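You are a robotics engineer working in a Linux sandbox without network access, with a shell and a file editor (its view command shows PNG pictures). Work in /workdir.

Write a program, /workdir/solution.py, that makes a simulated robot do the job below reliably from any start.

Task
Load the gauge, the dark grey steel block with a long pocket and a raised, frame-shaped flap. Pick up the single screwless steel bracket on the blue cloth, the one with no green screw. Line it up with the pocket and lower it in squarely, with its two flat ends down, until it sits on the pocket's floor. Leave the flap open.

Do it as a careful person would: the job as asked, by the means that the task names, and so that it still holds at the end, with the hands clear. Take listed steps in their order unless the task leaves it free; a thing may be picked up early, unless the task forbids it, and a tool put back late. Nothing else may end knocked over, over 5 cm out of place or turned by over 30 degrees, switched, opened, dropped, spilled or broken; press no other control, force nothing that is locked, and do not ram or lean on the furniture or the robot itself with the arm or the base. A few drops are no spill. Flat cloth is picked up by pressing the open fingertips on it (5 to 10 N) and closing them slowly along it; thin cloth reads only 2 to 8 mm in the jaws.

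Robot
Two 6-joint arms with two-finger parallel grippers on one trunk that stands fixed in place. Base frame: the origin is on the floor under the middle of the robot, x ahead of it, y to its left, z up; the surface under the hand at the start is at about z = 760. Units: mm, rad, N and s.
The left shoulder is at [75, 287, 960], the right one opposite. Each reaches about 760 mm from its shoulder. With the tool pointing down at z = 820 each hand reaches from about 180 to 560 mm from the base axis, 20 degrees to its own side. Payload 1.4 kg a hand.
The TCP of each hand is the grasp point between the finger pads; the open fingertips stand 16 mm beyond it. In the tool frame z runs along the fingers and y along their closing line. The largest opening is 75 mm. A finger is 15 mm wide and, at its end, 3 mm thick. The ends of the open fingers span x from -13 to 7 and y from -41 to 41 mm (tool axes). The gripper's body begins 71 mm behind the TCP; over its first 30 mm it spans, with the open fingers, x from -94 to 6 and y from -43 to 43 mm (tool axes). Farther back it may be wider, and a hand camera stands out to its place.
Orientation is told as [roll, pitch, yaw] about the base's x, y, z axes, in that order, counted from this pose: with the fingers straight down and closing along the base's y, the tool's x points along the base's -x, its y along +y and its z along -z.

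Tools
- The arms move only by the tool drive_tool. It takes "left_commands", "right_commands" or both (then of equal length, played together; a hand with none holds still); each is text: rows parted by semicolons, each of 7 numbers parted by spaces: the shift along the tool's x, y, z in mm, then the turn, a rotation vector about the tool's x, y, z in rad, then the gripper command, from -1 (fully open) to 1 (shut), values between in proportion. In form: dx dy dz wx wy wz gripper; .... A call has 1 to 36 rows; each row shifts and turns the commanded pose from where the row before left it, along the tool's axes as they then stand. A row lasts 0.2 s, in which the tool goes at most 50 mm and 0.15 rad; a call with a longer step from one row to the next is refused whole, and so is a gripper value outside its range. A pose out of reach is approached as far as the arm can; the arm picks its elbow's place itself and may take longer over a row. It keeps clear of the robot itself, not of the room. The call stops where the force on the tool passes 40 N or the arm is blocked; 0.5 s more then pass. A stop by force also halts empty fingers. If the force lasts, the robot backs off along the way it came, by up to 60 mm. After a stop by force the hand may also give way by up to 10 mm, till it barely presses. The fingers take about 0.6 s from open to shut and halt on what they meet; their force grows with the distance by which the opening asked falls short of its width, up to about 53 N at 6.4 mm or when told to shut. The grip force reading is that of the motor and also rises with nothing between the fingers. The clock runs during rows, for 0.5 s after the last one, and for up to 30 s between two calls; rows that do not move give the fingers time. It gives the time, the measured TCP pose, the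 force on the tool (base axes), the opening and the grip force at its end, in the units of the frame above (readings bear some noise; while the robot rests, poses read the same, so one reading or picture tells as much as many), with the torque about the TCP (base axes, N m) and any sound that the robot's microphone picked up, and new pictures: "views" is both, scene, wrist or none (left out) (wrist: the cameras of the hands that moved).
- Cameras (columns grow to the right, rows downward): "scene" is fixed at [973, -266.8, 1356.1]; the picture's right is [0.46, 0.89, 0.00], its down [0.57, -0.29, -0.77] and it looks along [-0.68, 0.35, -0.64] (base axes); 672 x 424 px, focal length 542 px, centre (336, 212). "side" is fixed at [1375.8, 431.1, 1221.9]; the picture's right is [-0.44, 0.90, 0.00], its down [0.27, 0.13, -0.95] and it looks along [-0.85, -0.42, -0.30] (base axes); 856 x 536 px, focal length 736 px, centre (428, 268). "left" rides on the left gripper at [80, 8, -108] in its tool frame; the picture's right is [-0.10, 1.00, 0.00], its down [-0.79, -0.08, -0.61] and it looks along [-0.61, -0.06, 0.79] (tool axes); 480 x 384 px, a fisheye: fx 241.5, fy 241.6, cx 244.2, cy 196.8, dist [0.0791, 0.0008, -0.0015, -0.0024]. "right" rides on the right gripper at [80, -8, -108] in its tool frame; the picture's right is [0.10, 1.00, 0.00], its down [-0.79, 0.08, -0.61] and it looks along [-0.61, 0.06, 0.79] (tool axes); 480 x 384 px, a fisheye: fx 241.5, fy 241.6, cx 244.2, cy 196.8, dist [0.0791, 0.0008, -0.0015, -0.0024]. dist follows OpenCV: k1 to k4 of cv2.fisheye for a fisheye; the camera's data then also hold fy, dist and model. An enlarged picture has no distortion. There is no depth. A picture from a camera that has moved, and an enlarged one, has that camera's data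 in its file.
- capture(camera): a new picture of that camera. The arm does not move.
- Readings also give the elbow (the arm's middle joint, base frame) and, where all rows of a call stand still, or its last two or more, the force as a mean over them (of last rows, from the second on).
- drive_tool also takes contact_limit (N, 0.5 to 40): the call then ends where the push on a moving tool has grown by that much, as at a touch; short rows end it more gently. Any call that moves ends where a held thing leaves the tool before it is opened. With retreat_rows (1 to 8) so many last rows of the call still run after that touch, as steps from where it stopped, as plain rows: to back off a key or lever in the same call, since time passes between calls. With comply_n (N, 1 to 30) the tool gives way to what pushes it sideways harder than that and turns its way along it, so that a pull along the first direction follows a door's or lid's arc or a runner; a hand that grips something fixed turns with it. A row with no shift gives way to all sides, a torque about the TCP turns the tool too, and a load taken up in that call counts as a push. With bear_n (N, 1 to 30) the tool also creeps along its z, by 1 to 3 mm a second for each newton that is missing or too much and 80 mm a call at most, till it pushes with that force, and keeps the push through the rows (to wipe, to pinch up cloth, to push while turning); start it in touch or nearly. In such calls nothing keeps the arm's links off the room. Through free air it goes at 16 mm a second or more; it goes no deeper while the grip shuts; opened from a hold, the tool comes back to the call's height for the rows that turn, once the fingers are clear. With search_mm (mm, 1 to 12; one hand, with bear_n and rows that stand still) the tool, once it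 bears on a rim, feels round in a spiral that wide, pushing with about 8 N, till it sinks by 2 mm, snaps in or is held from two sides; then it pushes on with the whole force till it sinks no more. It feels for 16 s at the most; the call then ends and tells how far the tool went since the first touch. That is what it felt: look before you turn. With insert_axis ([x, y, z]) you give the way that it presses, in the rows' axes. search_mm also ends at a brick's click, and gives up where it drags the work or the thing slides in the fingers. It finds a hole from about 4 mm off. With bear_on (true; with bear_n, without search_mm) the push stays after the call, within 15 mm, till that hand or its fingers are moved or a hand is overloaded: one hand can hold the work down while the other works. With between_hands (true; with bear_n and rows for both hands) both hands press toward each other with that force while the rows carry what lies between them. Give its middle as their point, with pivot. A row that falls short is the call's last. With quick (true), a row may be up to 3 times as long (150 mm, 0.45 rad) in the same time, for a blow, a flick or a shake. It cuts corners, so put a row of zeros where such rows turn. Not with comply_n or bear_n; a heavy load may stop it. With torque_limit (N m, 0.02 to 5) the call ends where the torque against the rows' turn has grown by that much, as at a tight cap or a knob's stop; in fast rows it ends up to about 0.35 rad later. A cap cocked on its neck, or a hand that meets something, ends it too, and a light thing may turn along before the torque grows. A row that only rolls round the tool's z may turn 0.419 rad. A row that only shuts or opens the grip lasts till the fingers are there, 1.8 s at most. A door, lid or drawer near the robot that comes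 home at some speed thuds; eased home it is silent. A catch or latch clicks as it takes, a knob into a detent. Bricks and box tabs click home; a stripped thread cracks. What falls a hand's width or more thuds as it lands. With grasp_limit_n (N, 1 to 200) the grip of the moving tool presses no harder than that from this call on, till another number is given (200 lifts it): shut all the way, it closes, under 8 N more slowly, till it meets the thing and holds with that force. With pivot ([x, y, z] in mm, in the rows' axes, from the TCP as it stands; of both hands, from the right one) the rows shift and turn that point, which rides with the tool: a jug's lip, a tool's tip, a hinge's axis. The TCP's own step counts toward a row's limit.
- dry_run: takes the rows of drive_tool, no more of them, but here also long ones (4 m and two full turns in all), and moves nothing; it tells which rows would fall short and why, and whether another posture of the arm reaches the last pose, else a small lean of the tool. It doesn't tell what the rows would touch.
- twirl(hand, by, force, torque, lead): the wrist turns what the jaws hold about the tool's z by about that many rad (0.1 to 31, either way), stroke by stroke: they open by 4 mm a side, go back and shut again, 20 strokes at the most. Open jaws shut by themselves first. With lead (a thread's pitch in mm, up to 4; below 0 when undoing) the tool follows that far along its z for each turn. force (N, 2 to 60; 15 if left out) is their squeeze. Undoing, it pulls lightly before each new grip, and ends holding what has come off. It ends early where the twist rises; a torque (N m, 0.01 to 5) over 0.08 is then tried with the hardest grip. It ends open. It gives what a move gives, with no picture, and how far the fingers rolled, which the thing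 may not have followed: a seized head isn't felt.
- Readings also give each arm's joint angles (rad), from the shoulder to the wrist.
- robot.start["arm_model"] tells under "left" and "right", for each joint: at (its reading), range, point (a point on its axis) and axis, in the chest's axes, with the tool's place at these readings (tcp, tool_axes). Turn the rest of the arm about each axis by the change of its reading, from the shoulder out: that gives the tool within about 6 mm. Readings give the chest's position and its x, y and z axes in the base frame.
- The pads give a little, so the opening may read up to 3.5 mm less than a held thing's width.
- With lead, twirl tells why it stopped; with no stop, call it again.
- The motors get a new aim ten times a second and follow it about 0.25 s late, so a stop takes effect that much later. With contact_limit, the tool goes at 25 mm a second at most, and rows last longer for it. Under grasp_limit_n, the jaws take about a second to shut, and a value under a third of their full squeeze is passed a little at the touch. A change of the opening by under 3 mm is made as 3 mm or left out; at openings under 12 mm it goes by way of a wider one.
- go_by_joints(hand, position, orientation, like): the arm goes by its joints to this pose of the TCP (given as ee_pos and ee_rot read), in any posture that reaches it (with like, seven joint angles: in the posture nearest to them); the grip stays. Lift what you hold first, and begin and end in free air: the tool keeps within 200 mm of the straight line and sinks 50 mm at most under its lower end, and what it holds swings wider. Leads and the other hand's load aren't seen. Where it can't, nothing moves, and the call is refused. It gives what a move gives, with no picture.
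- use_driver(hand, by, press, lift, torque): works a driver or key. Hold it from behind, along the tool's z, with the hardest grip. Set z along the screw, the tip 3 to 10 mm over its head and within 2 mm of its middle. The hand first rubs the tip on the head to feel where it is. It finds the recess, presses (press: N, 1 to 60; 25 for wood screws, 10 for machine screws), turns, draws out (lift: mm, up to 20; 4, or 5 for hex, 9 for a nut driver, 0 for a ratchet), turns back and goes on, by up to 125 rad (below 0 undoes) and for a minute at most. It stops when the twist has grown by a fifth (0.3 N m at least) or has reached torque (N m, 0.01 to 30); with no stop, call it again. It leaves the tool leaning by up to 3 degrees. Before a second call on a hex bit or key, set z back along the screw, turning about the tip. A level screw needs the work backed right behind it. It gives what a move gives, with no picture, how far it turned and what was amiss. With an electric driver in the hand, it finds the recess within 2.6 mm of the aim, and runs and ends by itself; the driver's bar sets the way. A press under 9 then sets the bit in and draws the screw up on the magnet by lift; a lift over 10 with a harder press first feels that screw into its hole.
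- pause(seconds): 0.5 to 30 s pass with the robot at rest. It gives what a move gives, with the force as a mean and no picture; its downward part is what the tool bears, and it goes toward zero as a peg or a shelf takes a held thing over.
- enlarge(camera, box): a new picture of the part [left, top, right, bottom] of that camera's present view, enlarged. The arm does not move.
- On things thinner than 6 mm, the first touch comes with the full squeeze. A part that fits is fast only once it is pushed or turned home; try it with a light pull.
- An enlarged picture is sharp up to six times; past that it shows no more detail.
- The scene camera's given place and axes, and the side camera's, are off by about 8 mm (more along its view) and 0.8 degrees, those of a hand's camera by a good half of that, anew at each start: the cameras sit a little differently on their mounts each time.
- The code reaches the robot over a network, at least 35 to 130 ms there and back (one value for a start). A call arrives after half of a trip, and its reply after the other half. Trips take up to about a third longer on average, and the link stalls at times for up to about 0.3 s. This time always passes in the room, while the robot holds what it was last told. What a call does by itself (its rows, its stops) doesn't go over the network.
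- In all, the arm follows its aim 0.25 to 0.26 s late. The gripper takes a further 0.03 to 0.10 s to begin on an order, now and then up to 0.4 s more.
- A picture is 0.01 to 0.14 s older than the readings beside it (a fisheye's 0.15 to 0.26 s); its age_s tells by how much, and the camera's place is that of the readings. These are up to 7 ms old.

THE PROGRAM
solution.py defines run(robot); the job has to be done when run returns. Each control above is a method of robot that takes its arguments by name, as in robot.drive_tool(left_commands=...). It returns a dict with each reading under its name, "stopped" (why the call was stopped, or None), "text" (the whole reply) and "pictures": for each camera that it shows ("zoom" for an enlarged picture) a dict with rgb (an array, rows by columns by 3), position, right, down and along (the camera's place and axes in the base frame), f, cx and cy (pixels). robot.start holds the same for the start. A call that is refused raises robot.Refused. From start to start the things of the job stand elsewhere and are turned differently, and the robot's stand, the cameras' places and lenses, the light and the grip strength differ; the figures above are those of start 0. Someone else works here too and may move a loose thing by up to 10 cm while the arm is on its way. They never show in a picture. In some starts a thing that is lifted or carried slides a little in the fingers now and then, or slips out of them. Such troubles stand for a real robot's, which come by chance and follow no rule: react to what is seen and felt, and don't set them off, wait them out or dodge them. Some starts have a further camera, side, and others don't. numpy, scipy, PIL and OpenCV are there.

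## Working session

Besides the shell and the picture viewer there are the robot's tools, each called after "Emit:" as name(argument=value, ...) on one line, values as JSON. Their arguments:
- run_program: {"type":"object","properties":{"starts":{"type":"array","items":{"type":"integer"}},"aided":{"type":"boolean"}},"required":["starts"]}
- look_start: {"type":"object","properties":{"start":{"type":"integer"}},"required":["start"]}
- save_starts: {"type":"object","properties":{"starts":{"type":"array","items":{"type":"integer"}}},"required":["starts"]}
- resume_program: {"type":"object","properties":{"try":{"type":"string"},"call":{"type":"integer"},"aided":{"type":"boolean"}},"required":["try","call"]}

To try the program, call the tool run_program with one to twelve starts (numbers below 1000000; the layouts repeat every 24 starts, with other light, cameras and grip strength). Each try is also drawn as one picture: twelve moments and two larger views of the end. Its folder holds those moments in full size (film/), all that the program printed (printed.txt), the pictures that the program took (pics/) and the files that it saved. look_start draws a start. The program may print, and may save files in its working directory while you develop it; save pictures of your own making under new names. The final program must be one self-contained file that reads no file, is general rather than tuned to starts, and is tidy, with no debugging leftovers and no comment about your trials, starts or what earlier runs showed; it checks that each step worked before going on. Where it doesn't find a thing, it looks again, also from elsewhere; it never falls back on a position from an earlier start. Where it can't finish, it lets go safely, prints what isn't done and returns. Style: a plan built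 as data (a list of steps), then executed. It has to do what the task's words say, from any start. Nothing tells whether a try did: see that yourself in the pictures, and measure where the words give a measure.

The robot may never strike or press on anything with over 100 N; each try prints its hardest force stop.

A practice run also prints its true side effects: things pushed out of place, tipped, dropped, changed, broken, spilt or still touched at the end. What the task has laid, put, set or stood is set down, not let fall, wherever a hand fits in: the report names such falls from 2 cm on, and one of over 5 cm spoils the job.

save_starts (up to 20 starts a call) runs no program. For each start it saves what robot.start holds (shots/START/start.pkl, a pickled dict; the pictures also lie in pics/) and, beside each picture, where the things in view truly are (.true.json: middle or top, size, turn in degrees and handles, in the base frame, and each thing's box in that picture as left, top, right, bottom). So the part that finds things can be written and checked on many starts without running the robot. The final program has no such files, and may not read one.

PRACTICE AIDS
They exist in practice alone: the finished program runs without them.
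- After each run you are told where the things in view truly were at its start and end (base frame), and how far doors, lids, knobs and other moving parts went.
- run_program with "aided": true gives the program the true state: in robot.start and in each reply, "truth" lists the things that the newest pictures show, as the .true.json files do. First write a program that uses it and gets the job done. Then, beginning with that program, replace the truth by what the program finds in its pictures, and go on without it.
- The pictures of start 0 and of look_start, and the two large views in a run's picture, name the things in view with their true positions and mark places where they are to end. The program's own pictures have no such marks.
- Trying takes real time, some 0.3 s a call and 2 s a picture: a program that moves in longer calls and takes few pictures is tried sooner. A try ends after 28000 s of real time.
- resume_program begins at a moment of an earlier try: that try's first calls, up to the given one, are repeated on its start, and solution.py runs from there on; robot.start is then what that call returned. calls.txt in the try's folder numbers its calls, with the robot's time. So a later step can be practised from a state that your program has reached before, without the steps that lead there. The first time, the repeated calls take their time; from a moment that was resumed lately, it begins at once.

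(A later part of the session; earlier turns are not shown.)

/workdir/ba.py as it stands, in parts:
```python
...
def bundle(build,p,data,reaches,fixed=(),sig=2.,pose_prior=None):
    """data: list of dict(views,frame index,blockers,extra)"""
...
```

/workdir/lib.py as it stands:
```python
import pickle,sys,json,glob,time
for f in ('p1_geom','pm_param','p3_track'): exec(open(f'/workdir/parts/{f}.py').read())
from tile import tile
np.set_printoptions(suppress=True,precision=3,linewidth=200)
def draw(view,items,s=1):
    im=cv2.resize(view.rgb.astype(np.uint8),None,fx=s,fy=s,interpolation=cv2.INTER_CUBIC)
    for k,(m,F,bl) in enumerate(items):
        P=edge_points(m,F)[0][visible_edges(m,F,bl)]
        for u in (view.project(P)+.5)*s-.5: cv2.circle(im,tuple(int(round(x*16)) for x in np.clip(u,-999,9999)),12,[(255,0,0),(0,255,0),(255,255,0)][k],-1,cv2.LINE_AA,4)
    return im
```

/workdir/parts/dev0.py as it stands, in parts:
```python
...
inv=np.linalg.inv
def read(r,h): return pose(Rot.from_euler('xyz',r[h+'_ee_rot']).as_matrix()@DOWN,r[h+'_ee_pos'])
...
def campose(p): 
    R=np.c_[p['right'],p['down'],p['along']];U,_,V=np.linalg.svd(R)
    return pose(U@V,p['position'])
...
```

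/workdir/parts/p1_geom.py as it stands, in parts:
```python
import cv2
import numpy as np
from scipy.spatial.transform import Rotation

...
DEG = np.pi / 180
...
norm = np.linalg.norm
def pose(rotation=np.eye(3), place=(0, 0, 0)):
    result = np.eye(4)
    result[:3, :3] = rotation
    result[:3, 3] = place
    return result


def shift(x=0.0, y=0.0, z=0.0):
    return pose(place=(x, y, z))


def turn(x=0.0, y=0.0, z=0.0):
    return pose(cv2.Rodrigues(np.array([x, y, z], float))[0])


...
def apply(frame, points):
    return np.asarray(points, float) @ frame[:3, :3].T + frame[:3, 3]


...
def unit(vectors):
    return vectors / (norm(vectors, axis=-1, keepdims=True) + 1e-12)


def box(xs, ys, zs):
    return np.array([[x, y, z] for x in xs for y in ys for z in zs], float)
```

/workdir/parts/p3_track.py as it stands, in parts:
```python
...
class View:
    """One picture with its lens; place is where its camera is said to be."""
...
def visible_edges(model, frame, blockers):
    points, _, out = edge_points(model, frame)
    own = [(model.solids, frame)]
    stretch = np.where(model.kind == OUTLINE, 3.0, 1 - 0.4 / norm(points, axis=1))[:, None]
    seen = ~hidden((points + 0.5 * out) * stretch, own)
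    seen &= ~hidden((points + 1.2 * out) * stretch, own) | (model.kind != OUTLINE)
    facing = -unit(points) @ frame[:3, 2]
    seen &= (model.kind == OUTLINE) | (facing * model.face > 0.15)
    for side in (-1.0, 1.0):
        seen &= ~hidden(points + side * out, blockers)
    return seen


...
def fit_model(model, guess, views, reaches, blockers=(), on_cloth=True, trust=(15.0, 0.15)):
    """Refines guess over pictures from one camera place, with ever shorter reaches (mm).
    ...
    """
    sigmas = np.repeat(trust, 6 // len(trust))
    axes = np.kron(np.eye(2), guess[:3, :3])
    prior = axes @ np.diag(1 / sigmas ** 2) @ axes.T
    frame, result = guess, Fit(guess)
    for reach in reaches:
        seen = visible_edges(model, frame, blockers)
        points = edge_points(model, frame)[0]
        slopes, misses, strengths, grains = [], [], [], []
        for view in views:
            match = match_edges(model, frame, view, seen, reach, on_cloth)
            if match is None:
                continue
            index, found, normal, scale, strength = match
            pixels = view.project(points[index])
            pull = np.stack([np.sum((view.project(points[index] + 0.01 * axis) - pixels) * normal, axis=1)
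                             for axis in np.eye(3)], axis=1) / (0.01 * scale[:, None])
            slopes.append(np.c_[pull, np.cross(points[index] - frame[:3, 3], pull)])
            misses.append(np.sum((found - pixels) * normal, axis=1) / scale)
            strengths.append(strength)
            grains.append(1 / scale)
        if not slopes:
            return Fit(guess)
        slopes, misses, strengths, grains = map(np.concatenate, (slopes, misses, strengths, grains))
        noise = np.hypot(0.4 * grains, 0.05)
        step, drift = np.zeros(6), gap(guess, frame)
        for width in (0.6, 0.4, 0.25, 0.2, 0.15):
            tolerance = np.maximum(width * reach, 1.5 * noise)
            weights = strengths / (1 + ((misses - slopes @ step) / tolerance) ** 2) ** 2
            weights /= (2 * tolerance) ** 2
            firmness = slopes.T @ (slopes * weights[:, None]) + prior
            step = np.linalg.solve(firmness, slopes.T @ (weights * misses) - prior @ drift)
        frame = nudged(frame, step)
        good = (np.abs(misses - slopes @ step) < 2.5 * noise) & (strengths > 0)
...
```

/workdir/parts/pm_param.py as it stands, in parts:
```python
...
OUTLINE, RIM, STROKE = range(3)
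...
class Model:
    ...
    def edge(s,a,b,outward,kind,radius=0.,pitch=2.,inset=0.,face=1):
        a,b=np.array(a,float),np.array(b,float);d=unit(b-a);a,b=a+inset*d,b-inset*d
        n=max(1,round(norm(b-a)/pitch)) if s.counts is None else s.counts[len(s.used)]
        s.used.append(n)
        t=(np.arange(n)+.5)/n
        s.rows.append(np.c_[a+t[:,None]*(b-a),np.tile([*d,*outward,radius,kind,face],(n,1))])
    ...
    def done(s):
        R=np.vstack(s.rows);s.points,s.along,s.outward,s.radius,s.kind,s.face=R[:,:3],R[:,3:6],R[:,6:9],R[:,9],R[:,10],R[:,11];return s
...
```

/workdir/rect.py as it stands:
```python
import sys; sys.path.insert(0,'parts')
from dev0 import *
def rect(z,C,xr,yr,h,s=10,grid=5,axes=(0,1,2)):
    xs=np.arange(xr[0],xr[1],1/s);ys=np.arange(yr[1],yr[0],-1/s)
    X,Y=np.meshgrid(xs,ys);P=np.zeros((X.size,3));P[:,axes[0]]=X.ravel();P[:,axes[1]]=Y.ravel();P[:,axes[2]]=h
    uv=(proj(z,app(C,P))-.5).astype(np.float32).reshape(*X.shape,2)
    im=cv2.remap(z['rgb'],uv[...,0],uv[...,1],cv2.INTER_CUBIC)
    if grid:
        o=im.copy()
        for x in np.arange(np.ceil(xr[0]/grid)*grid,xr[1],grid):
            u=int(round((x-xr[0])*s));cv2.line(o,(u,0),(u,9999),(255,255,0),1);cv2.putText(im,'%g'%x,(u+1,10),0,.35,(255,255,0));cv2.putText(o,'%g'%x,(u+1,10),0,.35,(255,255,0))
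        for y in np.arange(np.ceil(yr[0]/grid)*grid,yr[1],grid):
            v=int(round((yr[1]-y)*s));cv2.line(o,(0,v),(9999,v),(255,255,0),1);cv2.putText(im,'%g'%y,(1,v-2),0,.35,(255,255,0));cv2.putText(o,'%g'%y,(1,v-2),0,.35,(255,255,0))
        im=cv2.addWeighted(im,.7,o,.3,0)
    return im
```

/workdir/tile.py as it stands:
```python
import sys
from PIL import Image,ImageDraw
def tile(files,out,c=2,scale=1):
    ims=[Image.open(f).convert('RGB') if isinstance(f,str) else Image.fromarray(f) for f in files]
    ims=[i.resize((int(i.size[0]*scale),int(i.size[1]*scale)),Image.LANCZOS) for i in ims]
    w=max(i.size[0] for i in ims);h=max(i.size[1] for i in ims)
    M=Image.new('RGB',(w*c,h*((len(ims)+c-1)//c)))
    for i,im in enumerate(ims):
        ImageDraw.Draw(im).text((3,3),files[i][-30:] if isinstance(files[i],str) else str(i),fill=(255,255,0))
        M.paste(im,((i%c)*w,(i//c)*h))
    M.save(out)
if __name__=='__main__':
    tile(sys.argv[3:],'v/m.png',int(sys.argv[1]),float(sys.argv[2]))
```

View /workdir/v/m.png

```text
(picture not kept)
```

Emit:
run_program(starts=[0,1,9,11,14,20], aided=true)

```text
start 0: the program ran to its end; ended at 3 s after 8 calls; force stops 0; side effects: none; picture: runs/006_start0/film.png
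truly, at the start (base frame, mm): screwless steel bracket middle [609.0, 75.0, 770.0], turned 24.0 degrees; pocket of the gauge top [574.0, -87.0, 769.0], turned -126.0 degrees; flap of the gauge middle [601.0, -107.0, 821.0], turned to 100.0 degrees (shut 0.0, open 100.0); steel pocket gauge middle [571.0, -84.0, 772.0], turned -126.0 degrees
truly, at the end (base frame, mm): screwless steel bracket middle [609.0, 75.0, 770.0], turned 24.0 degrees; pocket of the gauge top [574.0, -87.0, 769.0], turned -126.0 degrees; flap of the gauge middle [601.0, -107.0, 821.0], turned to 100.0 degrees (shut 0.0, open 100.0); steel pocket gauge middle [571.0, -84.0, 772.0], turned -126.0 degrees
truly, parts that move: flap of the gauge turns from 0 (shut) to 100 (open) degrees: 100 at the start, 100 to 100 on the way, 100 at the end

start 1: the program ran to its end; ended at 3 s after 8 calls; force stops 0; side effects: none; picture: runs/006_start1/film.png
truly, at the start (base frame, mm): screwless steel bracket middle [426.0, 110.0, 770.0], turned 98.0 degrees; pocket of the gauge top [638.0, -71.0, 769.0], turned -69.0 degrees; brown liner paper middle [420.0, 450.0, 760.0], its own corners [[557.0, 289.0, 760.0], [533.0, 628.0, 760.0], [283.0, 611.0, 760.0], [307.0, 272.0, 760.0]], 100% lying open; steel pocket gauge middle [634.0, -72.0, 772.0], turned -69.0 degrees; flap of the gauge middle [670.0, -59.0, 821.0], turned to 100.0 degrees (shut 0.0, open 100.0)
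truly, at the end (base frame, mm): screwless steel bracket middle [426.0, 110.0, 770.0], turned 98.0 degrees; pocket of the gauge top [638.0, -71.0, 769.0], turned -69.0 degrees; brown liner paper middle [420.0, 450.0, 760.0], its own corners [[557.0, 289.0, 760.0], [533.0, 628.0, 760.0], [283.0, 611.0, 760.0], [307.0, 272.0, 760.0]], 100% lying open; steel pocket gauge middle [634.0, -72.0, 772.0], turned -69.0 degrees; flap of the gauge middle [670.0, -59.0, 821.0], turned to 100.0 degrees (shut 0.0, open 100.0)
truly, parts that move: flap of the gauge turns from 0 (shut) to 100 (open) degrees: 100 at the start, 100 to 100 on the way, 100 at the end

start 9: the program ran to its end; ended at 3 s after 8 calls; force stops 0; side effects: none; picture: runs/006_start9/film.png
truly, at the start (base frame, mm): screwless steel bracket middle [661.0, 149.0, 770.0], turned -179.0 degrees; pocket of the gauge top [478.0, -163.0, 769.0], turned 120.0 degrees; flap of the gauge middle [449.0, -180.0, 821.0], turned to 100.0 degrees (shut 0.0, open 100.0); steel pocket gauge middle [482.0, -161.0, 772.0], turned 120.0 degrees; brown liner paper middle [420.0, 450.0, 760.0], its own corners [[556.0, 289.0, 760.0], [533.0, 629.0, 760.0], [283.0, 611.0, 760.0], [307.0, 272.0, 760.0]], 100% lying open
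truly, at the end (base frame, mm): screwless steel bracket middle [661.0, 149.0, 770.0], turned -179.0 degrees; pocket of the gauge top [478.0, -163.0, 769.0], turned 120.0 degrees; flap of the gauge middle [449.0, -180.0, 821.0], turned to 100.0 degrees (shut 0.0, open 100.0); steel pocket gauge middle [482.0, -161.0, 772.0], turned 120.0 degrees; brown liner paper middle [420.0, 450.0, 760.0], its own corners [[556.0, 289.0, 760.0], [533.0, 629.0, 760.0], [283.0, 611.0, 760.0], [307.0, 272.0, 760.0]], 100% lying open
truly, parts that move: flap of the gauge turns from 0 (shut) to 100 (open) degrees: 100 at the start, 100 to 100 on the way, 100 at the end

start 11: the program ran to its end; ended at 3 s after 8 calls; force stops 0; side effects: none; picture: runs/006_start11/film.png
truly, at the start (base frame, mm): screwless steel bracket middle [652.0, 79.0, 770.0], turned 177.0 degrees; pocket of the gauge top [516.0, -188.0, 769.0], turned -91.0 degrees; flap of the gauge middle [550.0, -188.0, 821.0], turned to 100.0 degrees (shut 0.0, open 100.0); steel pocket gauge middle [512.0, -188.0, 772.0], turned -91.0 degrees; brown liner paper middle [420.0, 400.0, 760.0], its own corners [[557.0, 239.0, 760.0], [533.0, 578.0, 760.0], [283.0, 561.0, 760.0], [307.0, 222.0, 760.0]], 100% lying open
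truly, at the end (base frame, mm): screwless steel bracket middle [652.0, 79.0, 770.0], turned 177.0 degrees; pocket of the gauge top [516.0, -188.0, 769.0], turned -91.0 degrees; flap of the gauge middle [550.0, -188.0, 821.0], turned to 100.0 degrees (shut 0.0, open 100.0); steel pocket gauge middle [512.0, -188.0, 772.0], turned -91.0 degrees; brown liner paper middle [420.0, 400.0, 760.0], its own corners [[557.0, 239.0, 760.0], [533.0, 578.0, 760.0], [283.0, 561.0, 760.0], [307.0, 222.0, 760.0]], 100% lying open
truly, parts that move: flap of the gauge turns from 0 (shut) to 100 (open) degrees: 100 at the start, 100 to 100 on the way, 100 at the end

start 14: the program ran to its end; ended at 4 s after 8 calls; force stops 0; side effects: none; picture: runs/006_start14/film.png
truly, at the start (base frame, mm): screwless steel bracket middle [693.0, 105.0, 770.0], turned 123.0 degrees; pocket of the gauge top [668.0, -115.0, 769.0], turned -104.0 degrees; steel pocket gauge middle [664.0, -114.0, 772.0], turned -104.0 degrees; brown liner paper middle [470.0, 450.0, 760.0], its own corners [[607.0, 289.0, 760.0], [583.0, 628.0, 760.0], [333.0, 611.0, 760.0], [357.0, 272.0, 760.0]], 100% lying open; flap of the gauge middle [701.0, -123.0, 821.0], turned to 100.0 degrees (shut 0.0, open 100.0)
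truly, at the end (base frame, mm): screwless steel bracket middle [693.0, 105.0, 770.0], turned 123.0 degrees; pocket of the gauge top [668.0, -115.0, 769.0], turned -104.0 degrees; steel pocket gauge middle [664.0, -114.0, 772.0], turned -104.0 degrees; brown liner paper middle [470.0, 450.0, 760.0], its own corners [[607.0, 289.0, 760.0], [583.0, 628.0, 760.0], [333.0, 611.0, 760.0], [357.0, 272.0, 760.0]], 100% lying open; flap of the gauge middle [701.0, -123.0, 821.0], turned to 100.0 degrees (shut 0.0, open 100.0)
truly, parts that move: flap of the gauge turns from 0 (shut) to 100 (open) degrees: 100 at the start, 100 to 100 on the way, 100 at the end

start 20: the program ran to its end; ended at 3 s after 8 calls; force stops 0; side effects: none; picture: runs/006_start20/film.png
truly, at the start (base frame, mm): screwless steel bracket middle [620.0, 82.0, 770.0], turned -46.0 degrees; pocket of the gauge top [578.0, -127.0, 769.0], turned -54.0 degrees; flap of the gauge middle [606.0, -107.0, 821.0], turned to 100.0 degrees (shut 0.0, open 100.0); steel pocket gauge middle [575.0, -129.0, 772.0], turned -54.0 degrees; brown liner paper middle [420.0, 350.0, 760.0], its own corners [[557.0, 189.0, 760.0], [533.0, 528.0, 760.0], [283.0, 511.0, 760.0], [307.0, 172.0, 760.0]], 100% lying open
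truly, at the end (base frame, mm): screwless steel bracket middle [620.0, 82.0, 770.0], turned -46.0 degrees; pocket of the gauge top [578.0, -127.0, 769.0], turned -54.0 degrees; flap of the gauge middle [606.0, -107.0, 821.0], turned to 100.0 degrees (shut 0.0, open 100.0); steel pocket gauge middle [575.0, -129.0, 772.0], turned -54.0 degrees; brown liner paper middle [420.0, 350.0, 760.0], its own corners [[557.0, 189.0, 760.0], [533.0, 528.0, 760.0], [283.0, 511.0, 760.0], [307.0, 172.0, 760.0]], 100% lying open
truly, parts that move: flap of the gauge turns from 0 (shut) to 100 (open) degrees: 100 at the start, 100 to 100 on the way, 100 at the end
```

```bash
cd /workdir && cat > t3.py <<'E'
from rect import *
from tile import tile
o=pickle.load(open('runs/005_start13/z.pkl','rb'))
n,T,zs,_=o[0];z=zs[0]
C=inv(campose(z))@T@pose(np.diag([1,-1,-1.]))
a=rect(z,C,(-110,20),(-30,100),-8*np.sign(C[2,1]),5,10,(0,2,1))
n,T,zs,_=o[1];z=zs[0]
C=inv(campose(z))@T@pose(np.diag([1,-1,-1.]))
b=rect(z,C,(-65,65),(-30,100),-94,5,10,(1,2,0))
o=pickle.load(open('runs/006_start1/z.pkl','rb'))
h,g,w,T,zs=o[3];z=zs[0];print(w,inv(T)@campose(z)); print(inv(o[2][3])@campose(o[2][4][0]))
C=inv(campose(z))@T@pose(np.diag([1,-1,-1.]))
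c=rect(z,C,(-45,45),(-25,65),6,7.2,5,(1,2,0))
tile([(255*(x/255.)**.6).astype(np.uint8) for x in (a,b,c)],'v/m.png',3)
E
python3 t3.py
```

```text
14.8 [[   0.097   -0.787   -0.61    80.7  ]
 [   0.995    0.077    0.059   -7.161]
 [   0.      -0.613    0.79  -107.737]
 [   0.       0.       0.       1.   ]]
[[  -0.097   -0.786   -0.61    80.585]
 [   0.995   -0.076   -0.06     7.845]
 [   0.001   -0.613    0.79  -107.819]
 [   0.       0.       0.       1.   ]]
```

View /workdir/v/m.png

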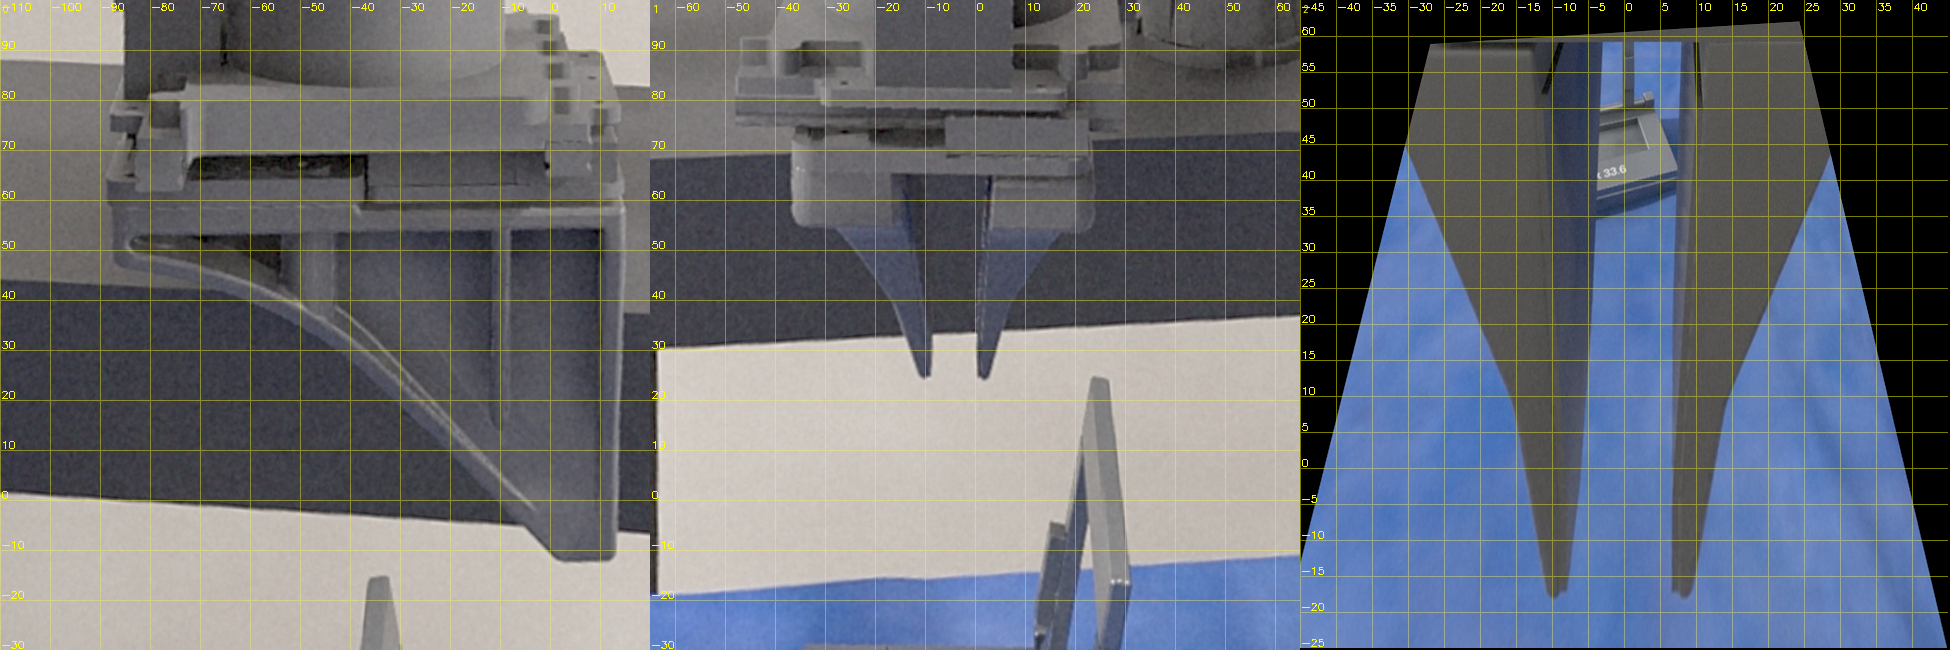

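```bash
cd /workdir && cat >> parts/pm_param.py <<'E'
FP=dict(b0=-7.5,b1=-44.,t0=3.3,t1=7.,t2=8.2,t3=20.5,fx=6.,tx=6.2,dw=0.,i0=0.,i1=0.,tz=16.)
def fingers(p,counts=None):
    m=Model(counts);h=p['w']/2+p['dw']
    for s in(-1,1):
        m.edge((p['b0'],s*(h+p['i0']),14),(p['b1'],s*(h+p['i1']),-25),(0,-s,0),OUTLINE,pitch=2)
        m.edge((-4,s*h,p['tz']),(4,s*h,p['tz']),(0,-s,0),OUTLINE,pitch=.6)
        m.edge((p['tx'],s*(h+.5),15.7),(p['tx'],s*(h+2.2),15.7),(1,0,1),OUTLINE,pitch=.2)
        m.edge((p['fx'],s*(h+p['t0']),14),(p['fx'],s*(h+p['t1']),-7),(0,s,0),OUTLINE,pitch=1)
        m.edge((p['fx'],s*(h+p['t2']),-11),(p['fx'],s*(h+p['t3']),-40),(0,s,0),OUTLINE,pitch=1)
    return m.done()
E
cat > t4.py <<'E'
from ba import *
D=dict(frames=[],items=[]);pri=[]
for f in sorted(glob.glob('runs/006_*/z.pkl')):
    o=pickle.load(open(f,'rb'))
    for k in (0,1):
        h,g,w,T,zs=o[k];V=[View(z) for z in zs]
        F0=inv(V[0].place)@T;pri.append(F0)
        F=fit_model(fingers({**FP,'w':75}),F0,V,(5,4,3,2,1),trust=(5,.01)).frame
        i=len(D['frames']);D['frames'].append(F)
        D['items']+=[dict(i=i,views=V,extra=dict(w=75.)),dict(i=i,views=[View(o[k+2][4][0])],extra=dict(w=o[k+2][2]))]
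bundle(fingers,FP,D,(2,2,1.5,1,1,.6,.6,.5),fixed=('tz','tx'),sig=1.,pose_prior=pri)
ims=[]
for i,F in enumerate(D['frames']):
    it=D['items'][2*i];m=fingers({**FP,'w':75})
    f=fit_model(m,pri[i],it['views'],(5,4,3,2,1,.6),trust=(4,.006))
    print(gap(inv(pri[i]),inv(F)),gap(pri[i],F)[:3],gap(F,f.frame),round(f.share,2),D['items'][2*i+1]['extra'])
    ims.append(draw(it['views'][0],[(m,f.frame,())]))
tile(ims[:4],'v/m.png',4)
E
python3 t4.py
```

```text
mad 0.045346796845258594 3956 {'b0': -6.54, 'b1': -43.5, 't0': 3.04, 't1': 6.77, 't2': 7.44, 't3': 19.55, 'fx': 6.12, 'tx': 6.2, 'dw': 0.01, 'i0': -0.37, 'i1': 1.69, 'tz': 16.0}
[ 1.773  2.669 -7.282  0.002  0.    -0.005] [-2.674 -2.857  6.991] [-0.039 -0.082  0.115 -0.     0.001 -0.   ] 0.84 {'w': 14.8}
[ 1.672 -1.203 -0.622  0.001  0.004  0.001] [1.172 1.529 1.585] [ 0.013 -0.049  0.067 -0.    -0.001  0.   ] 0.94 {'w': 14.6}
[-6.377 -3.986  1.339  0.003  0.002 -0.003] [ 3.489 -4.235 -5.178] [-0.027 -0.035  0.091  0.001  0.     0.   ] 0.76 {'w': 15.1}
[ 1.403 -0.574 -4.695  0.002  0.001  0.002] [ 0.751 -1.522  4.606] [ 0.035 -0.023  0.085  0.    -0.002  0.001] 0.94 {'w': 14.8}
[-2.038 -2.052  4.738 -0.     0.003 -0.004] [ 1.533  1.491 -5.108] [-0.097  0.014  0.008  0.002  0.004  0.001] 0.76 {'w': 15.4}
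[-7.01   1.892  3.147 -0.005  0.004  0.007] [-1.291 -3.244 -6.849] [ 0.028 -0.005  0.046 -0.    -0.002  0.   ] 0.92 {'w': 15.0}
[ 2.355  2.623 -2.414  0.006 -0.004 -0.   ] [-1.802 -0.114  3.496] [ 0.042 -0.016  0.084  0.    -0.002  0.001] 0.83 {'w': 15.3}
[ 0.24  -1.041 -3.887  0.001 -0.003 -0.003] [ 0.851 -2.519  3.267] [-0.02  -0.079  0.094  0.     0.001  0.   ] 0.95 {'w': 14.7}
[-1.798 -2.764 -5.168  0.004  0.001 -0.003] [ 2.842 -4.667  2.826] [-1.917  2.595 -4.082 -0.    -0.001 -0.005] 0.11 {'w': 15.3}
[-4.664  1.976 -0.995  0.001  0.002 -0.005] [-1.753 -4.104 -2.158] [-0.039 -0.043  0.106 -0.001  0.001 -0.   ] 0.89 {'w': 15.2}
[ 2.253  1.99  -2.833 -0.002  0.004  0.002] [-1.767  0.708  3.742] [ 0.01   0.008  0.062  0.    -0.     0.001] 0.86 {'w': 15.3}
[ 0.687  0.222 -2.466  0.011 -0.005  0.002] [ 1.083 -1.474  2.337] [ 0.137 -0.083  0.105  0.001 -0.005  0.002] 0.87 {'w': 15.0}
```

View /workdir/v/m.png

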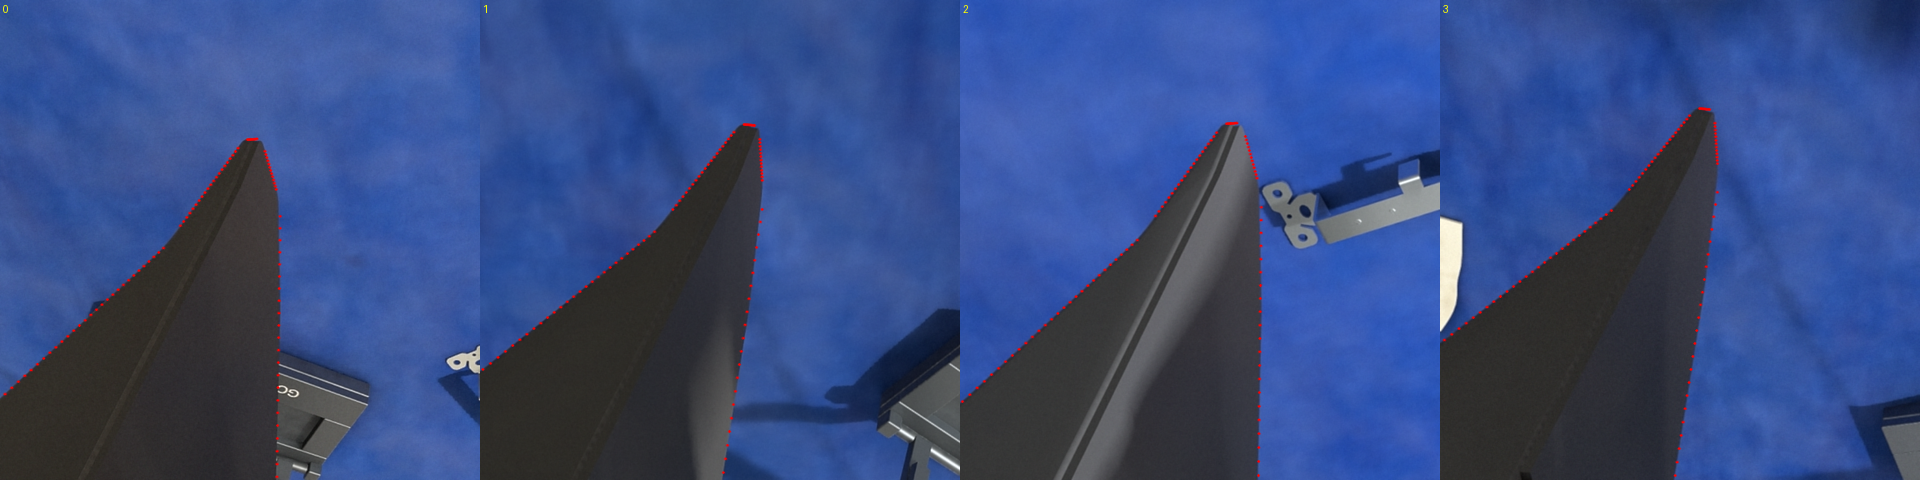

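```bash
cd /workdir && cat > parts/p2_model.py <<'E'
# ----------------------------------------------------------------------------
# Shapes of the bracket, the gauge and the hand
# ----------------------------------------------------------------------------

TABLE_Z = 760.0
RIM_HEIGHT = 15.0       # the gauge's top over the cloth
POCKET_DEPTH = 6.0
SHEET = 1.2             # the bracket's thickness
BRIDGE_TOP = 20.43
BRIDGE_HALF = (33.5, 5.77)
FULL_OPENING = 75.0
FLAP = shift(0, 27.8, 4.0) @ turn(-10 * DEG)    # the open flap in the gauge's frame

OUTLINE, FACE_EDGE, STROKE = range(3)


def solid(corners):
    """The bounding planes of a convex body."""
    return np.unique(ConvexHull(corners).equations.round(6), axis=0)


class Model:
    """Samples on a thing's edges and painted strokes, and convex solids that can hide them."""

    def __init__(self, samples, bodies):
        table = np.vstack(samples)
        self.points, self.along, self.outward = table[:, 0:3], table[:, 3:6], table[:, 6:9]
        self.radius, self.slack, self.kind = table[:, 9:].T
        self.corners = np.vstack(bodies)
        self.solids = [solid(body) for body in bodies]


def line(start, end, outward, kind, pitch, radius=0.0, slack=0.05):
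    start, end = np.array(start, float), np.array(end, float)
    count = max(1, round(norm(end - start) / pitch))
    parts = (np.arange(count)[:, None] + 0.5) / count
    rest = [*unit(end - start), *outward, radius, slack, kind]
    return np.c_[start + parts * (end - start), np.tile(rest, (count, 1))]


def oval(centre, rx, ry, kind, count, arc=(0, 360)):
    angle = (arc[0] + (np.arange(count) + 0.5) / count * (arc[1] - arc[0])) * DEG
    cos, sin, zero = np.cos(angle), np.sin(angle), np.zeros(count)
    return np.c_[centre + np.c_[rx * cos, ry * sin, zero], unit(np.c_[-rx * sin, ry * cos, zero]),
                 -unit(np.c_[ry * cos, rx * sin, zero]), zero, zero + 0.05, zero + kind]


def block_edges(limits, frame, slack, radius=0.8):
    """The rounded edges of a block; those that reach the cloth blend into its shadow."""
    limits = np.sort(np.array(limits, float), axis=1) + [radius, -radius]
    samples = []
    for axis in range(3):
        others = [k for k in range(3) if k != axis]
        for ends in product((0, 1), repeat=2):
            points, outward = np.zeros((2, 3)), np.zeros(3)
            points[:, axis] = limits[axis] + [1, -1]
            points[:, others] = limits[others, ends]
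            outward[others] = 2 * np.array(ends) - 1
            points = apply(frame, points)
            samples.append(line(*points, frame[:3, :3] @ outward, OUTLINE, 2.0, radius,
                                0.6 if points[:, 2].min() < -5 else slack))
    return samples


def bracket_model():
    """Origin under the middle, level with the flat ends; x along it, the side tab toward +y."""
    ear = [(35.5, 7.59), (40.56, 7.88), (45.45, 5.17), (46.1, 5.99), (42.33, 9.15), (42.15, 14.29),
           (43.46, 16.04), (45.23, 16.59), (51.07, 16.49), (52.69, 14.91), (53.0, 13.17),
           (52.98, 4.99), (50.79, 2.93), (50.79, 0.0)]
    length, width = BRIDGE_HALF
    samples, bodies = [], []
    for end in (-1, 1):
        for side in (-1, 1):
            for (x0, y0), (x1, y1) in zip(ear, ear[1:]):
                samples.append(line((end * x0, side * y0, SHEET), (end * x1, side * y1, SHEET),
                                    (end * (y0 - y1), side * (x1 - x0), 0), FACE_EDGE, 1.1))
            samples.append(oval((end * 47.72, side * 11.59, SHEET), 1.92, 1.92, FACE_EDGE, 12))
        samples.append(oval((end * 48.12, 0, SHEET), 0.99, 0.99, FACE_EDGE, 6))
        samples.append(oval((end * 41.13, 0, SHEET), 2.03, 3.21, FACE_EDGE, 14))
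        bodies.append(box((end * (length - SHEET), end * length), (-6, 6), (1.5, 19.5)))
        bodies.append(box((end * 42.5, end * 53), (-16.5, 16.5), (0, 0.3)))
    for x0, x1, side in ((-31, 31, -1), (-31, 3, 1), (13, 31, 1)):
        samples.append(line((x0, side * width, BRIDGE_TOP), (x1, side * width, BRIDGE_TOP),
                            (0, side, 0), FACE_EDGE, 1.0))
    for x, side in ((3.93, -1), (12.11, 1)):
        samples.append(line((x, 6.3, BRIDGE_TOP), (x, 9.3, BRIDGE_TOP), (side, 0, 0), FACE_EDGE, 0.4))
    bodies.append(box((-length, length), (-width, width), (19.2, 20.2)))
    bodies.append(box((4, 12), (9.8, 11), (8, 19.5)))
    return Model(samples, bodies)


def gauge_model():
    """Origin in the middle of the pocket's mouth; x along it, the flap toward +y."""
    level = np.eye(4)
    blocks = [(((-70, 70), (-40, 32), (-RIM_HEIGHT, 0)), level, 0.05),
              (((-52.7, 52.7), (-3.25, 1.9), (62.8, 78.7)), FLAP, 0.15)]
    extras = [apply(FLAP, box((-62, 62), (-1.8, 1.8), (-1.8, 1.8)))]
    for end in (-1, 1):
        blocks.append((((end * 62, end * 70), (24, 32), (0, 8.5)), level, 0.3))
        blocks.append((((end * 42.6, end * 52.7), (-3.25, 1.9), (0, 63.8)), FLAP, 0.15))
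        extras.append(apply(FLAP, box((end * 43, end * 53), (-8.5, 0), (14, 42))))
    samples = [edge for block in blocks for edge in block_edges(*block)]
    samples.append(line((-60, 27.8, 4), (60, 27.8, 4), (0, 1, 0.3), OUTLINE, 2.5, 2.5, 0.3))

    # The lettering "GO 106.6 x 33.6" on the top face.
    samples.append(oval((-29.36, -28.81, 0), 2.41, 2.74, STROKE, 12, (70, 290)))
    samples.append(oval((-22.58, -28.81, 0), 2.52, 2.77, STROKE, 16))
    samples.append(oval((-7.5, -28.81, 0), 1.68, 2.77, STROKE, 12))
    samples.append(line((-12.01, -30.2, 0), (-12.01, -27, 0), (1, 0, 0), STROKE, 0.6))
    samples += [oval((x, -29.86, 0), 1.5, 1.67, STROKE, 9, (-170, 100)) for x in (-2.7, 4.49, 30.07)]
    samples += [oval((x, -30.19, 0), 1.59, 1.35, STROKE, 6, (-130, 40)) for x in (18.07, 22.93)]
    for dx, dy in product((-0.72, 0.72), (-1, 1)):
        samples.append(line((11.16 + dx, -29.42 + dy, 0), (11.16 + 2 * dx, -29.42 + 2 * dy, 0),
                            (1, 0, 0), STROKE, 0.6))
    bodies = [apply(frame, box(*(np.sort(limits, axis=1) + [0.3, -0.3]))) for limits, frame, _ in blocks]
    return Model(samples, bodies + extras)


@lru_cache(maxsize=None)
def hand_model(opening):
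    """The fingers' outlines and the gripper's solids in the tool frame."""
    sections = [(16, -5.5, 3.0), (-9, -28.5, 7.1), (-28, -48, 14.7), (-38, -66, 18.8),
                (-43, -94, 21.0), (-71, -94, 24.5)]       # z, rear x and thickness of a finger
    outlines = [((-6.54, -0.37, 14), (-43.5, 1.69, -25), (0, -1, 0), 2.0),
                ((-4, 0, 16), (4, 0, 16), (0, -1, 0), 0.6),
                ((6.2, 0.5, 15.7), (6.2, 2.2, 15.7), (1, 0, 1), 0.2),
                ((6.12, 3.04, 14), (6.12, 6.77, -7), (0, 1, 0), 1.0),
                ((6.12, 7.44, -11), (6.12, 19.55, -40), (0, 1, 0), 1.0)]
    samples, bodies = [], [box((-94, 6), (-43, 43), (-101, -71))]
    for side in (-1, 1):
        mirror, offset = np.array([1, side, 1]), np.array([0, opening / 2, 0])
        for start, end, outward, pitch in outlines:
            samples.append(line((start + offset) * mirror, (end + offset) * mirror,
                                outward * mirror, OUTLINE, pitch))
        rings = [(box((rear, 6.1), (0, thick), (z,)) + offset) * mirror for z, rear, thick in sections]
        bodies += [np.vstack(pair) for pair in zip(rings, rings[1:])]
    return Model(samples, bodies)


BRACKET, GAUGE = bracket_model(), gauge_model()


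E
sed -i 's/^import cv2$/from functools import lru_cache\nfrom itertools import product\n\nimport cv2/; s/^from scipy.spatial.transform import Rotation$/from scipy.spatial import ConvexHull\nfrom scipy.spatial.transform import Rotation/' parts/p1_geom.py
python3 - <<'E'
s=open('/workdir/parts/p3_track.py').read()
s=s.replace("(facing * model.face > 0.15)","(facing > 0.15)")
s=s.replace("grains.append(1 / scale)","noises.append(np.hypot(0.4 / scale, model.slack[index]))")
s=s.replace("slopes, misses, strengths, grains = [], [], [], []","slopes, misses, strengths, noises = [], [], [], []")
s=s.replace("""        slopes, misses, strengths, grains = map(np.concatenate, (slopes, misses, strengths, grains))
        noise = np.hypot(0.4 * grains, 0.05)
""","""        slopes, misses, strengths, noise = map(np.concatenate, (slopes, misses, strengths, noises))
""")
open('/workdir/parts/p3_track.py','w').write(s)
E
cat > parts/p5_kin.py <<'E'
# ----------------------------------------------------------------------------
# Reach and clearance
# ----------------------------------------------------------------------------

DOWN = pose(np.diag([-1.0, 1.0, -1.0]))


class Arm:
    """An arm's kinematics, for many poses at once."""

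    def __init__(self, reading, side):
        model = reading["arm_model"][side]
        chest = pose(np.transpose(reading["chest axes"]), reading["chest position"])
        real = norm(model["axis"], axis=1) > 0.5
        self.at = np.array(model["at"])[real]
        self.limits = np.array(model["range"])[real]
        self.points = apply(chest, model["point"])[real]
        self.axes = unit(np.array(model["axis"])[real] @ chest[:3, :3].T)
        self.tool = chest @ pose(np.transpose(model["tool_axes"]), model["tcp"])

    def forward(self, angles):
        """Tool frames, and each joint's point and axis."""
        frames = np.tile(np.eye(4), (len(angles), 1, 1))
        points, axes = [], []
        for point, axis, change in zip(self.points, self.axes, (angles - self.at).T):
            points.append(frames[:, :3, :3] @ point + frames[:, :3, 3])
            axes.append(frames[:, :3, :3] @ axis)
            joint = np.tile(np.eye(4), (len(angles), 1, 1))
            joint[:, :3, :3] = Rotation.from_rotvec(change[:, None] * axis).as_matrix()
            joint[:, :3, 3] = point - joint[:, :3, :3] @ point
            frames = frames @ joint
        return frames @ self.tool, np.stack(points, 1), np.stack(axes, 1)

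    def solve(self, goals):
        """Joint angles for the tool frames, and whether these are met."""
        goals = np.reshape(goals, (-1, 4, 4))
        angles = np.tile(self.at, (len(goals), 1))
        for _ in range(16):
            tools, points, axes = self.forward(angles)
            twist = Rotation.from_matrix(goals[:, :3, :3] @ tools[:, :3, :3].transpose(0, 2, 1))
            miss = np.c_[(goals[:, :3, 3] - tools[:, :3, 3]) / 300, twist.as_rotvec()]
            rates = np.concatenate([np.cross(axes, tools[:, None, :3, 3] - points) / 300, axes], axis=2)
            damped = rates @ rates.transpose(0, 2, 1) + 1e-3 * np.eye(6)
            step = np.linalg.solve(damped, rates @ miss[..., None])[..., 0]
            angles = angles + step / np.maximum(1, norm(step, axis=1, keepdims=True) / 0.5)
            angles = np.clip(angles, *(self.limits + [-0.3, 0.3]).T)
        return angles, norm(miss, axis=1) < 1e-3

    def ease(self, goals):
        """How far (rad) each tool frame is from a joint's limit or a stretched elbow."""
        angles, met = self.solve(goals)
        points = self.forward(angles)[1]
        bones = norm(points[:, 2] - points[:, 1], axis=1) + norm(points[:, 3] - points[:, 2], axis=1)
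        spare = (bones - norm(points[:, 3] - points[:, 1], axis=1)) / 150
        room = np.minimum(angles - self.limits[:, 0], self.limits[:, 1] - angles).min(axis=1)
        return np.where(met, np.minimum(room, spare), -1.0)


CAMERA_BODY = box((-15, 104), (-22, 22), (-134, -102))
GAUGE_SKIN = np.vstack([GAUGE.points[GAUGE.kind == OUTLINE][::3], GAUGE.corners,
                        apply(FLAP, box(range(-40, 41, 10), (0,), range(10, 61, 10))),
                        box(range(-60, 61, 15), (-25, -17, 17), (0,))])


def distance(frames, solids, points):
    """The least distance (at the safe side) from the points to solids that ride with each frame."""
    frames = np.reshape(frames, (-1, 4, 4))
    local = ((points - frames[:, None, :3, 3]) @ frames[:, :3, :3]).astype(np.float32)
    least = np.full(len(frames), np.inf)
    for planes in solids:
        planes = planes.astype(np.float32)
        outside = reduce(np.maximum, (local @ plane[:3] + plane[3] for plane in planes))
        least = np.minimum(least, outside.min(axis=1))
    return least


def clearance(tools, opening, gauge):
    """The gap between the hand and the gauge with its flap."""
    solids = hand_model(round(opening)).solids + [solid(CAMERA_BODY)]
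    return distance(tools, solids, apply(gauge, GAUGE_SKIN))


E
sed -i 's/^from functools import lru_cache$/from functools import lru_cache, reduce/' parts/p1_geom.py
sed "s/('p1_geom','pm_param','p3_track')/sorted(x[15:-3] for x in glob.glob('\/workdir\/parts\/p[0-9]*.py'))/" lib.py > lib2.py
cat >> lib2.py <<'E'
def load(s):
    T={}
    for f in glob.glob(f'/workdir/shots/{s}/pics/*.true.json'):
        for t in json.load(open(f))['things']: T[t['name']]=t
    d=pickle.load(open(f'/workdir/shots/{s}/start.pkl','rb'))
    b=T['screwless steel bracket'];p=T['pocket of the gauge']
    return d,shift(*b['centre'][:2],760)@turn(z=b['yaw']*DEG),shift(*p['top'][:2],775)@turn(z=p['yaw']*DEG)
E
cat > t5.py <<'E'
from lib2 import *
def grip(kind,lean):
    R=turn(z=0 if kind=='A' else np.pi/2)@DOWN@turn(y=-lean*DEG)
    tips=apply(R,[[6,0,16],[-5.5,0,16]])
    return shift(*(-tips.mean(0)[:2]),(10 if kind=='A' else 6)-tips[:,2].min())@R
L=[-10,0,10,20,25,30,35,40,45,50,55]
for s in range(24):
    d,B,G=load(s);line_=f'{s}:'
    for nm,O in (('G',G@shift(z=-6)),('B',B)):
        line_+=' || '+nm
        for h in('right','left'):
            a=Arm(d,h)
            for kind in 'AL':
                ok=[]
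                for f in(0,1):
                    T=np.array([O@turn(z=f*np.pi)@grip(kind,l) for l in L])
                    e=np.minimum(a.ease(T),a.ease(shift(z=30)@T));c=clearance(T,75 if kind=='L' else 20 if nm=='G' else 35,G)
                    g=[l for l,x,y in zip(L,e,c) if x>.13 and y>2]
                    if g: ok.append(f'{min(g)}..{max(g)}')
                if ok: line_+=f' {h[0]}{kind} '+','.join(ok)
    print(line_)
E
python3 t5.py
```

```text
0: || G rA 25..25 rL 35..55 lL 45..55 || B rA 50..55 lA 40..55 lL 40..55
1: || G rL 40..55 || B rA 25..55 rL 25..55 lA -10..55 lL -10..55
2: || G rA 0..25 rL 0..20 || B rL 40..55 lA 40..55 lL 35..55
3: || G rA 0..25 rL -10..20 || B rA 10..10 rL 10..55 lL 30..55
4: || G rA 20..25 rL 20..20 || B rA 45..45 rL 30..55 lA -10..55 lL -10..55
5: || G rA 0..25,0..10 rL 30..55 lA 0..25 lL 30..30,-10..20 || B rA 30..30 lA -10..30 lL 30..55
6: || G rA 10..25 rL 30..55,-10..20 lA 20..25 lL 20..20 || B rA -10..-10,25..55 rL 20..20 lA 25..55 lL 35..55,-10..20
7: || G rA 0..25,0..25 rL 30..55 lA 20..25 || B rA 20..55 rL 20..55,-10..0 lA -10..55,-10..25 lL -10..55
8: || G rA 0..25 rL -10..20 lL 20..20 || B rA 10..55 rL 0..55 lA -10..55 lL -10..55
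9: || G rA 0..25,0..25 rL 0..20 || B lA 40..55
10: || G rA 0..25 rL 30..35,-10..20 lL 30..55 || B rA -10..10,0..55 rL 10..45 lA 0..55 lL -10..55,-10..35
11: || G rA 0..20,0..25 rL 30..55 || B lA 40..55
12: || G rA 10..25 rL 30..55 || B rL 30..55 lA 0..55 lL -10..55,-10..0
13: || G rA 0..25 rL -10..20 lL 30..55 || B rA 10..55 rL -10..10,10..55 lA -10..35,-10..50 lL -10..55
14: || G rL 45..55 || B
15: || G rA 0..25 rL 30..55,-10..-10 lL 30..55 || B rA 20..55 rL 30..55,-10..-10 lA -10..55 lL -10..55
16: || G rA 0..25 rL 30..55,-10..10 || B rA 20..55 rL 25..55 lA -10..55 lL -10..55
17: || G rA 0..25 rL -10..20 || B rA 20..55 rL 20..55 lA 25..55 lL 20..55
18: || G rA 0..25,0..25 rL 30..55 lA 20..25 || B rA 25..55 lA -10..55 lL 0..55
19: || G rA 0..10,0..25 rL 30..55 lA 10..25 lL 30..55 || B rA 25..55 lA -10..55 lL -10..55
20: || G rL 30..55 || B rL 50..55 lA 35..55
21: || G rA 0..25,0..25 rL 30..55 || B rL 35..55 lA 0..55 lL 0..55
22: || G rA 0..25 rL 30..55 || B rA 30..55 rL 25..55 lA -10..55 lL 0..55
23: || G rA 0..20,0..25 rL -10..20 || B rA 0..55 rL -10..45,-10..0 lA 30..55 lL 30..55
```

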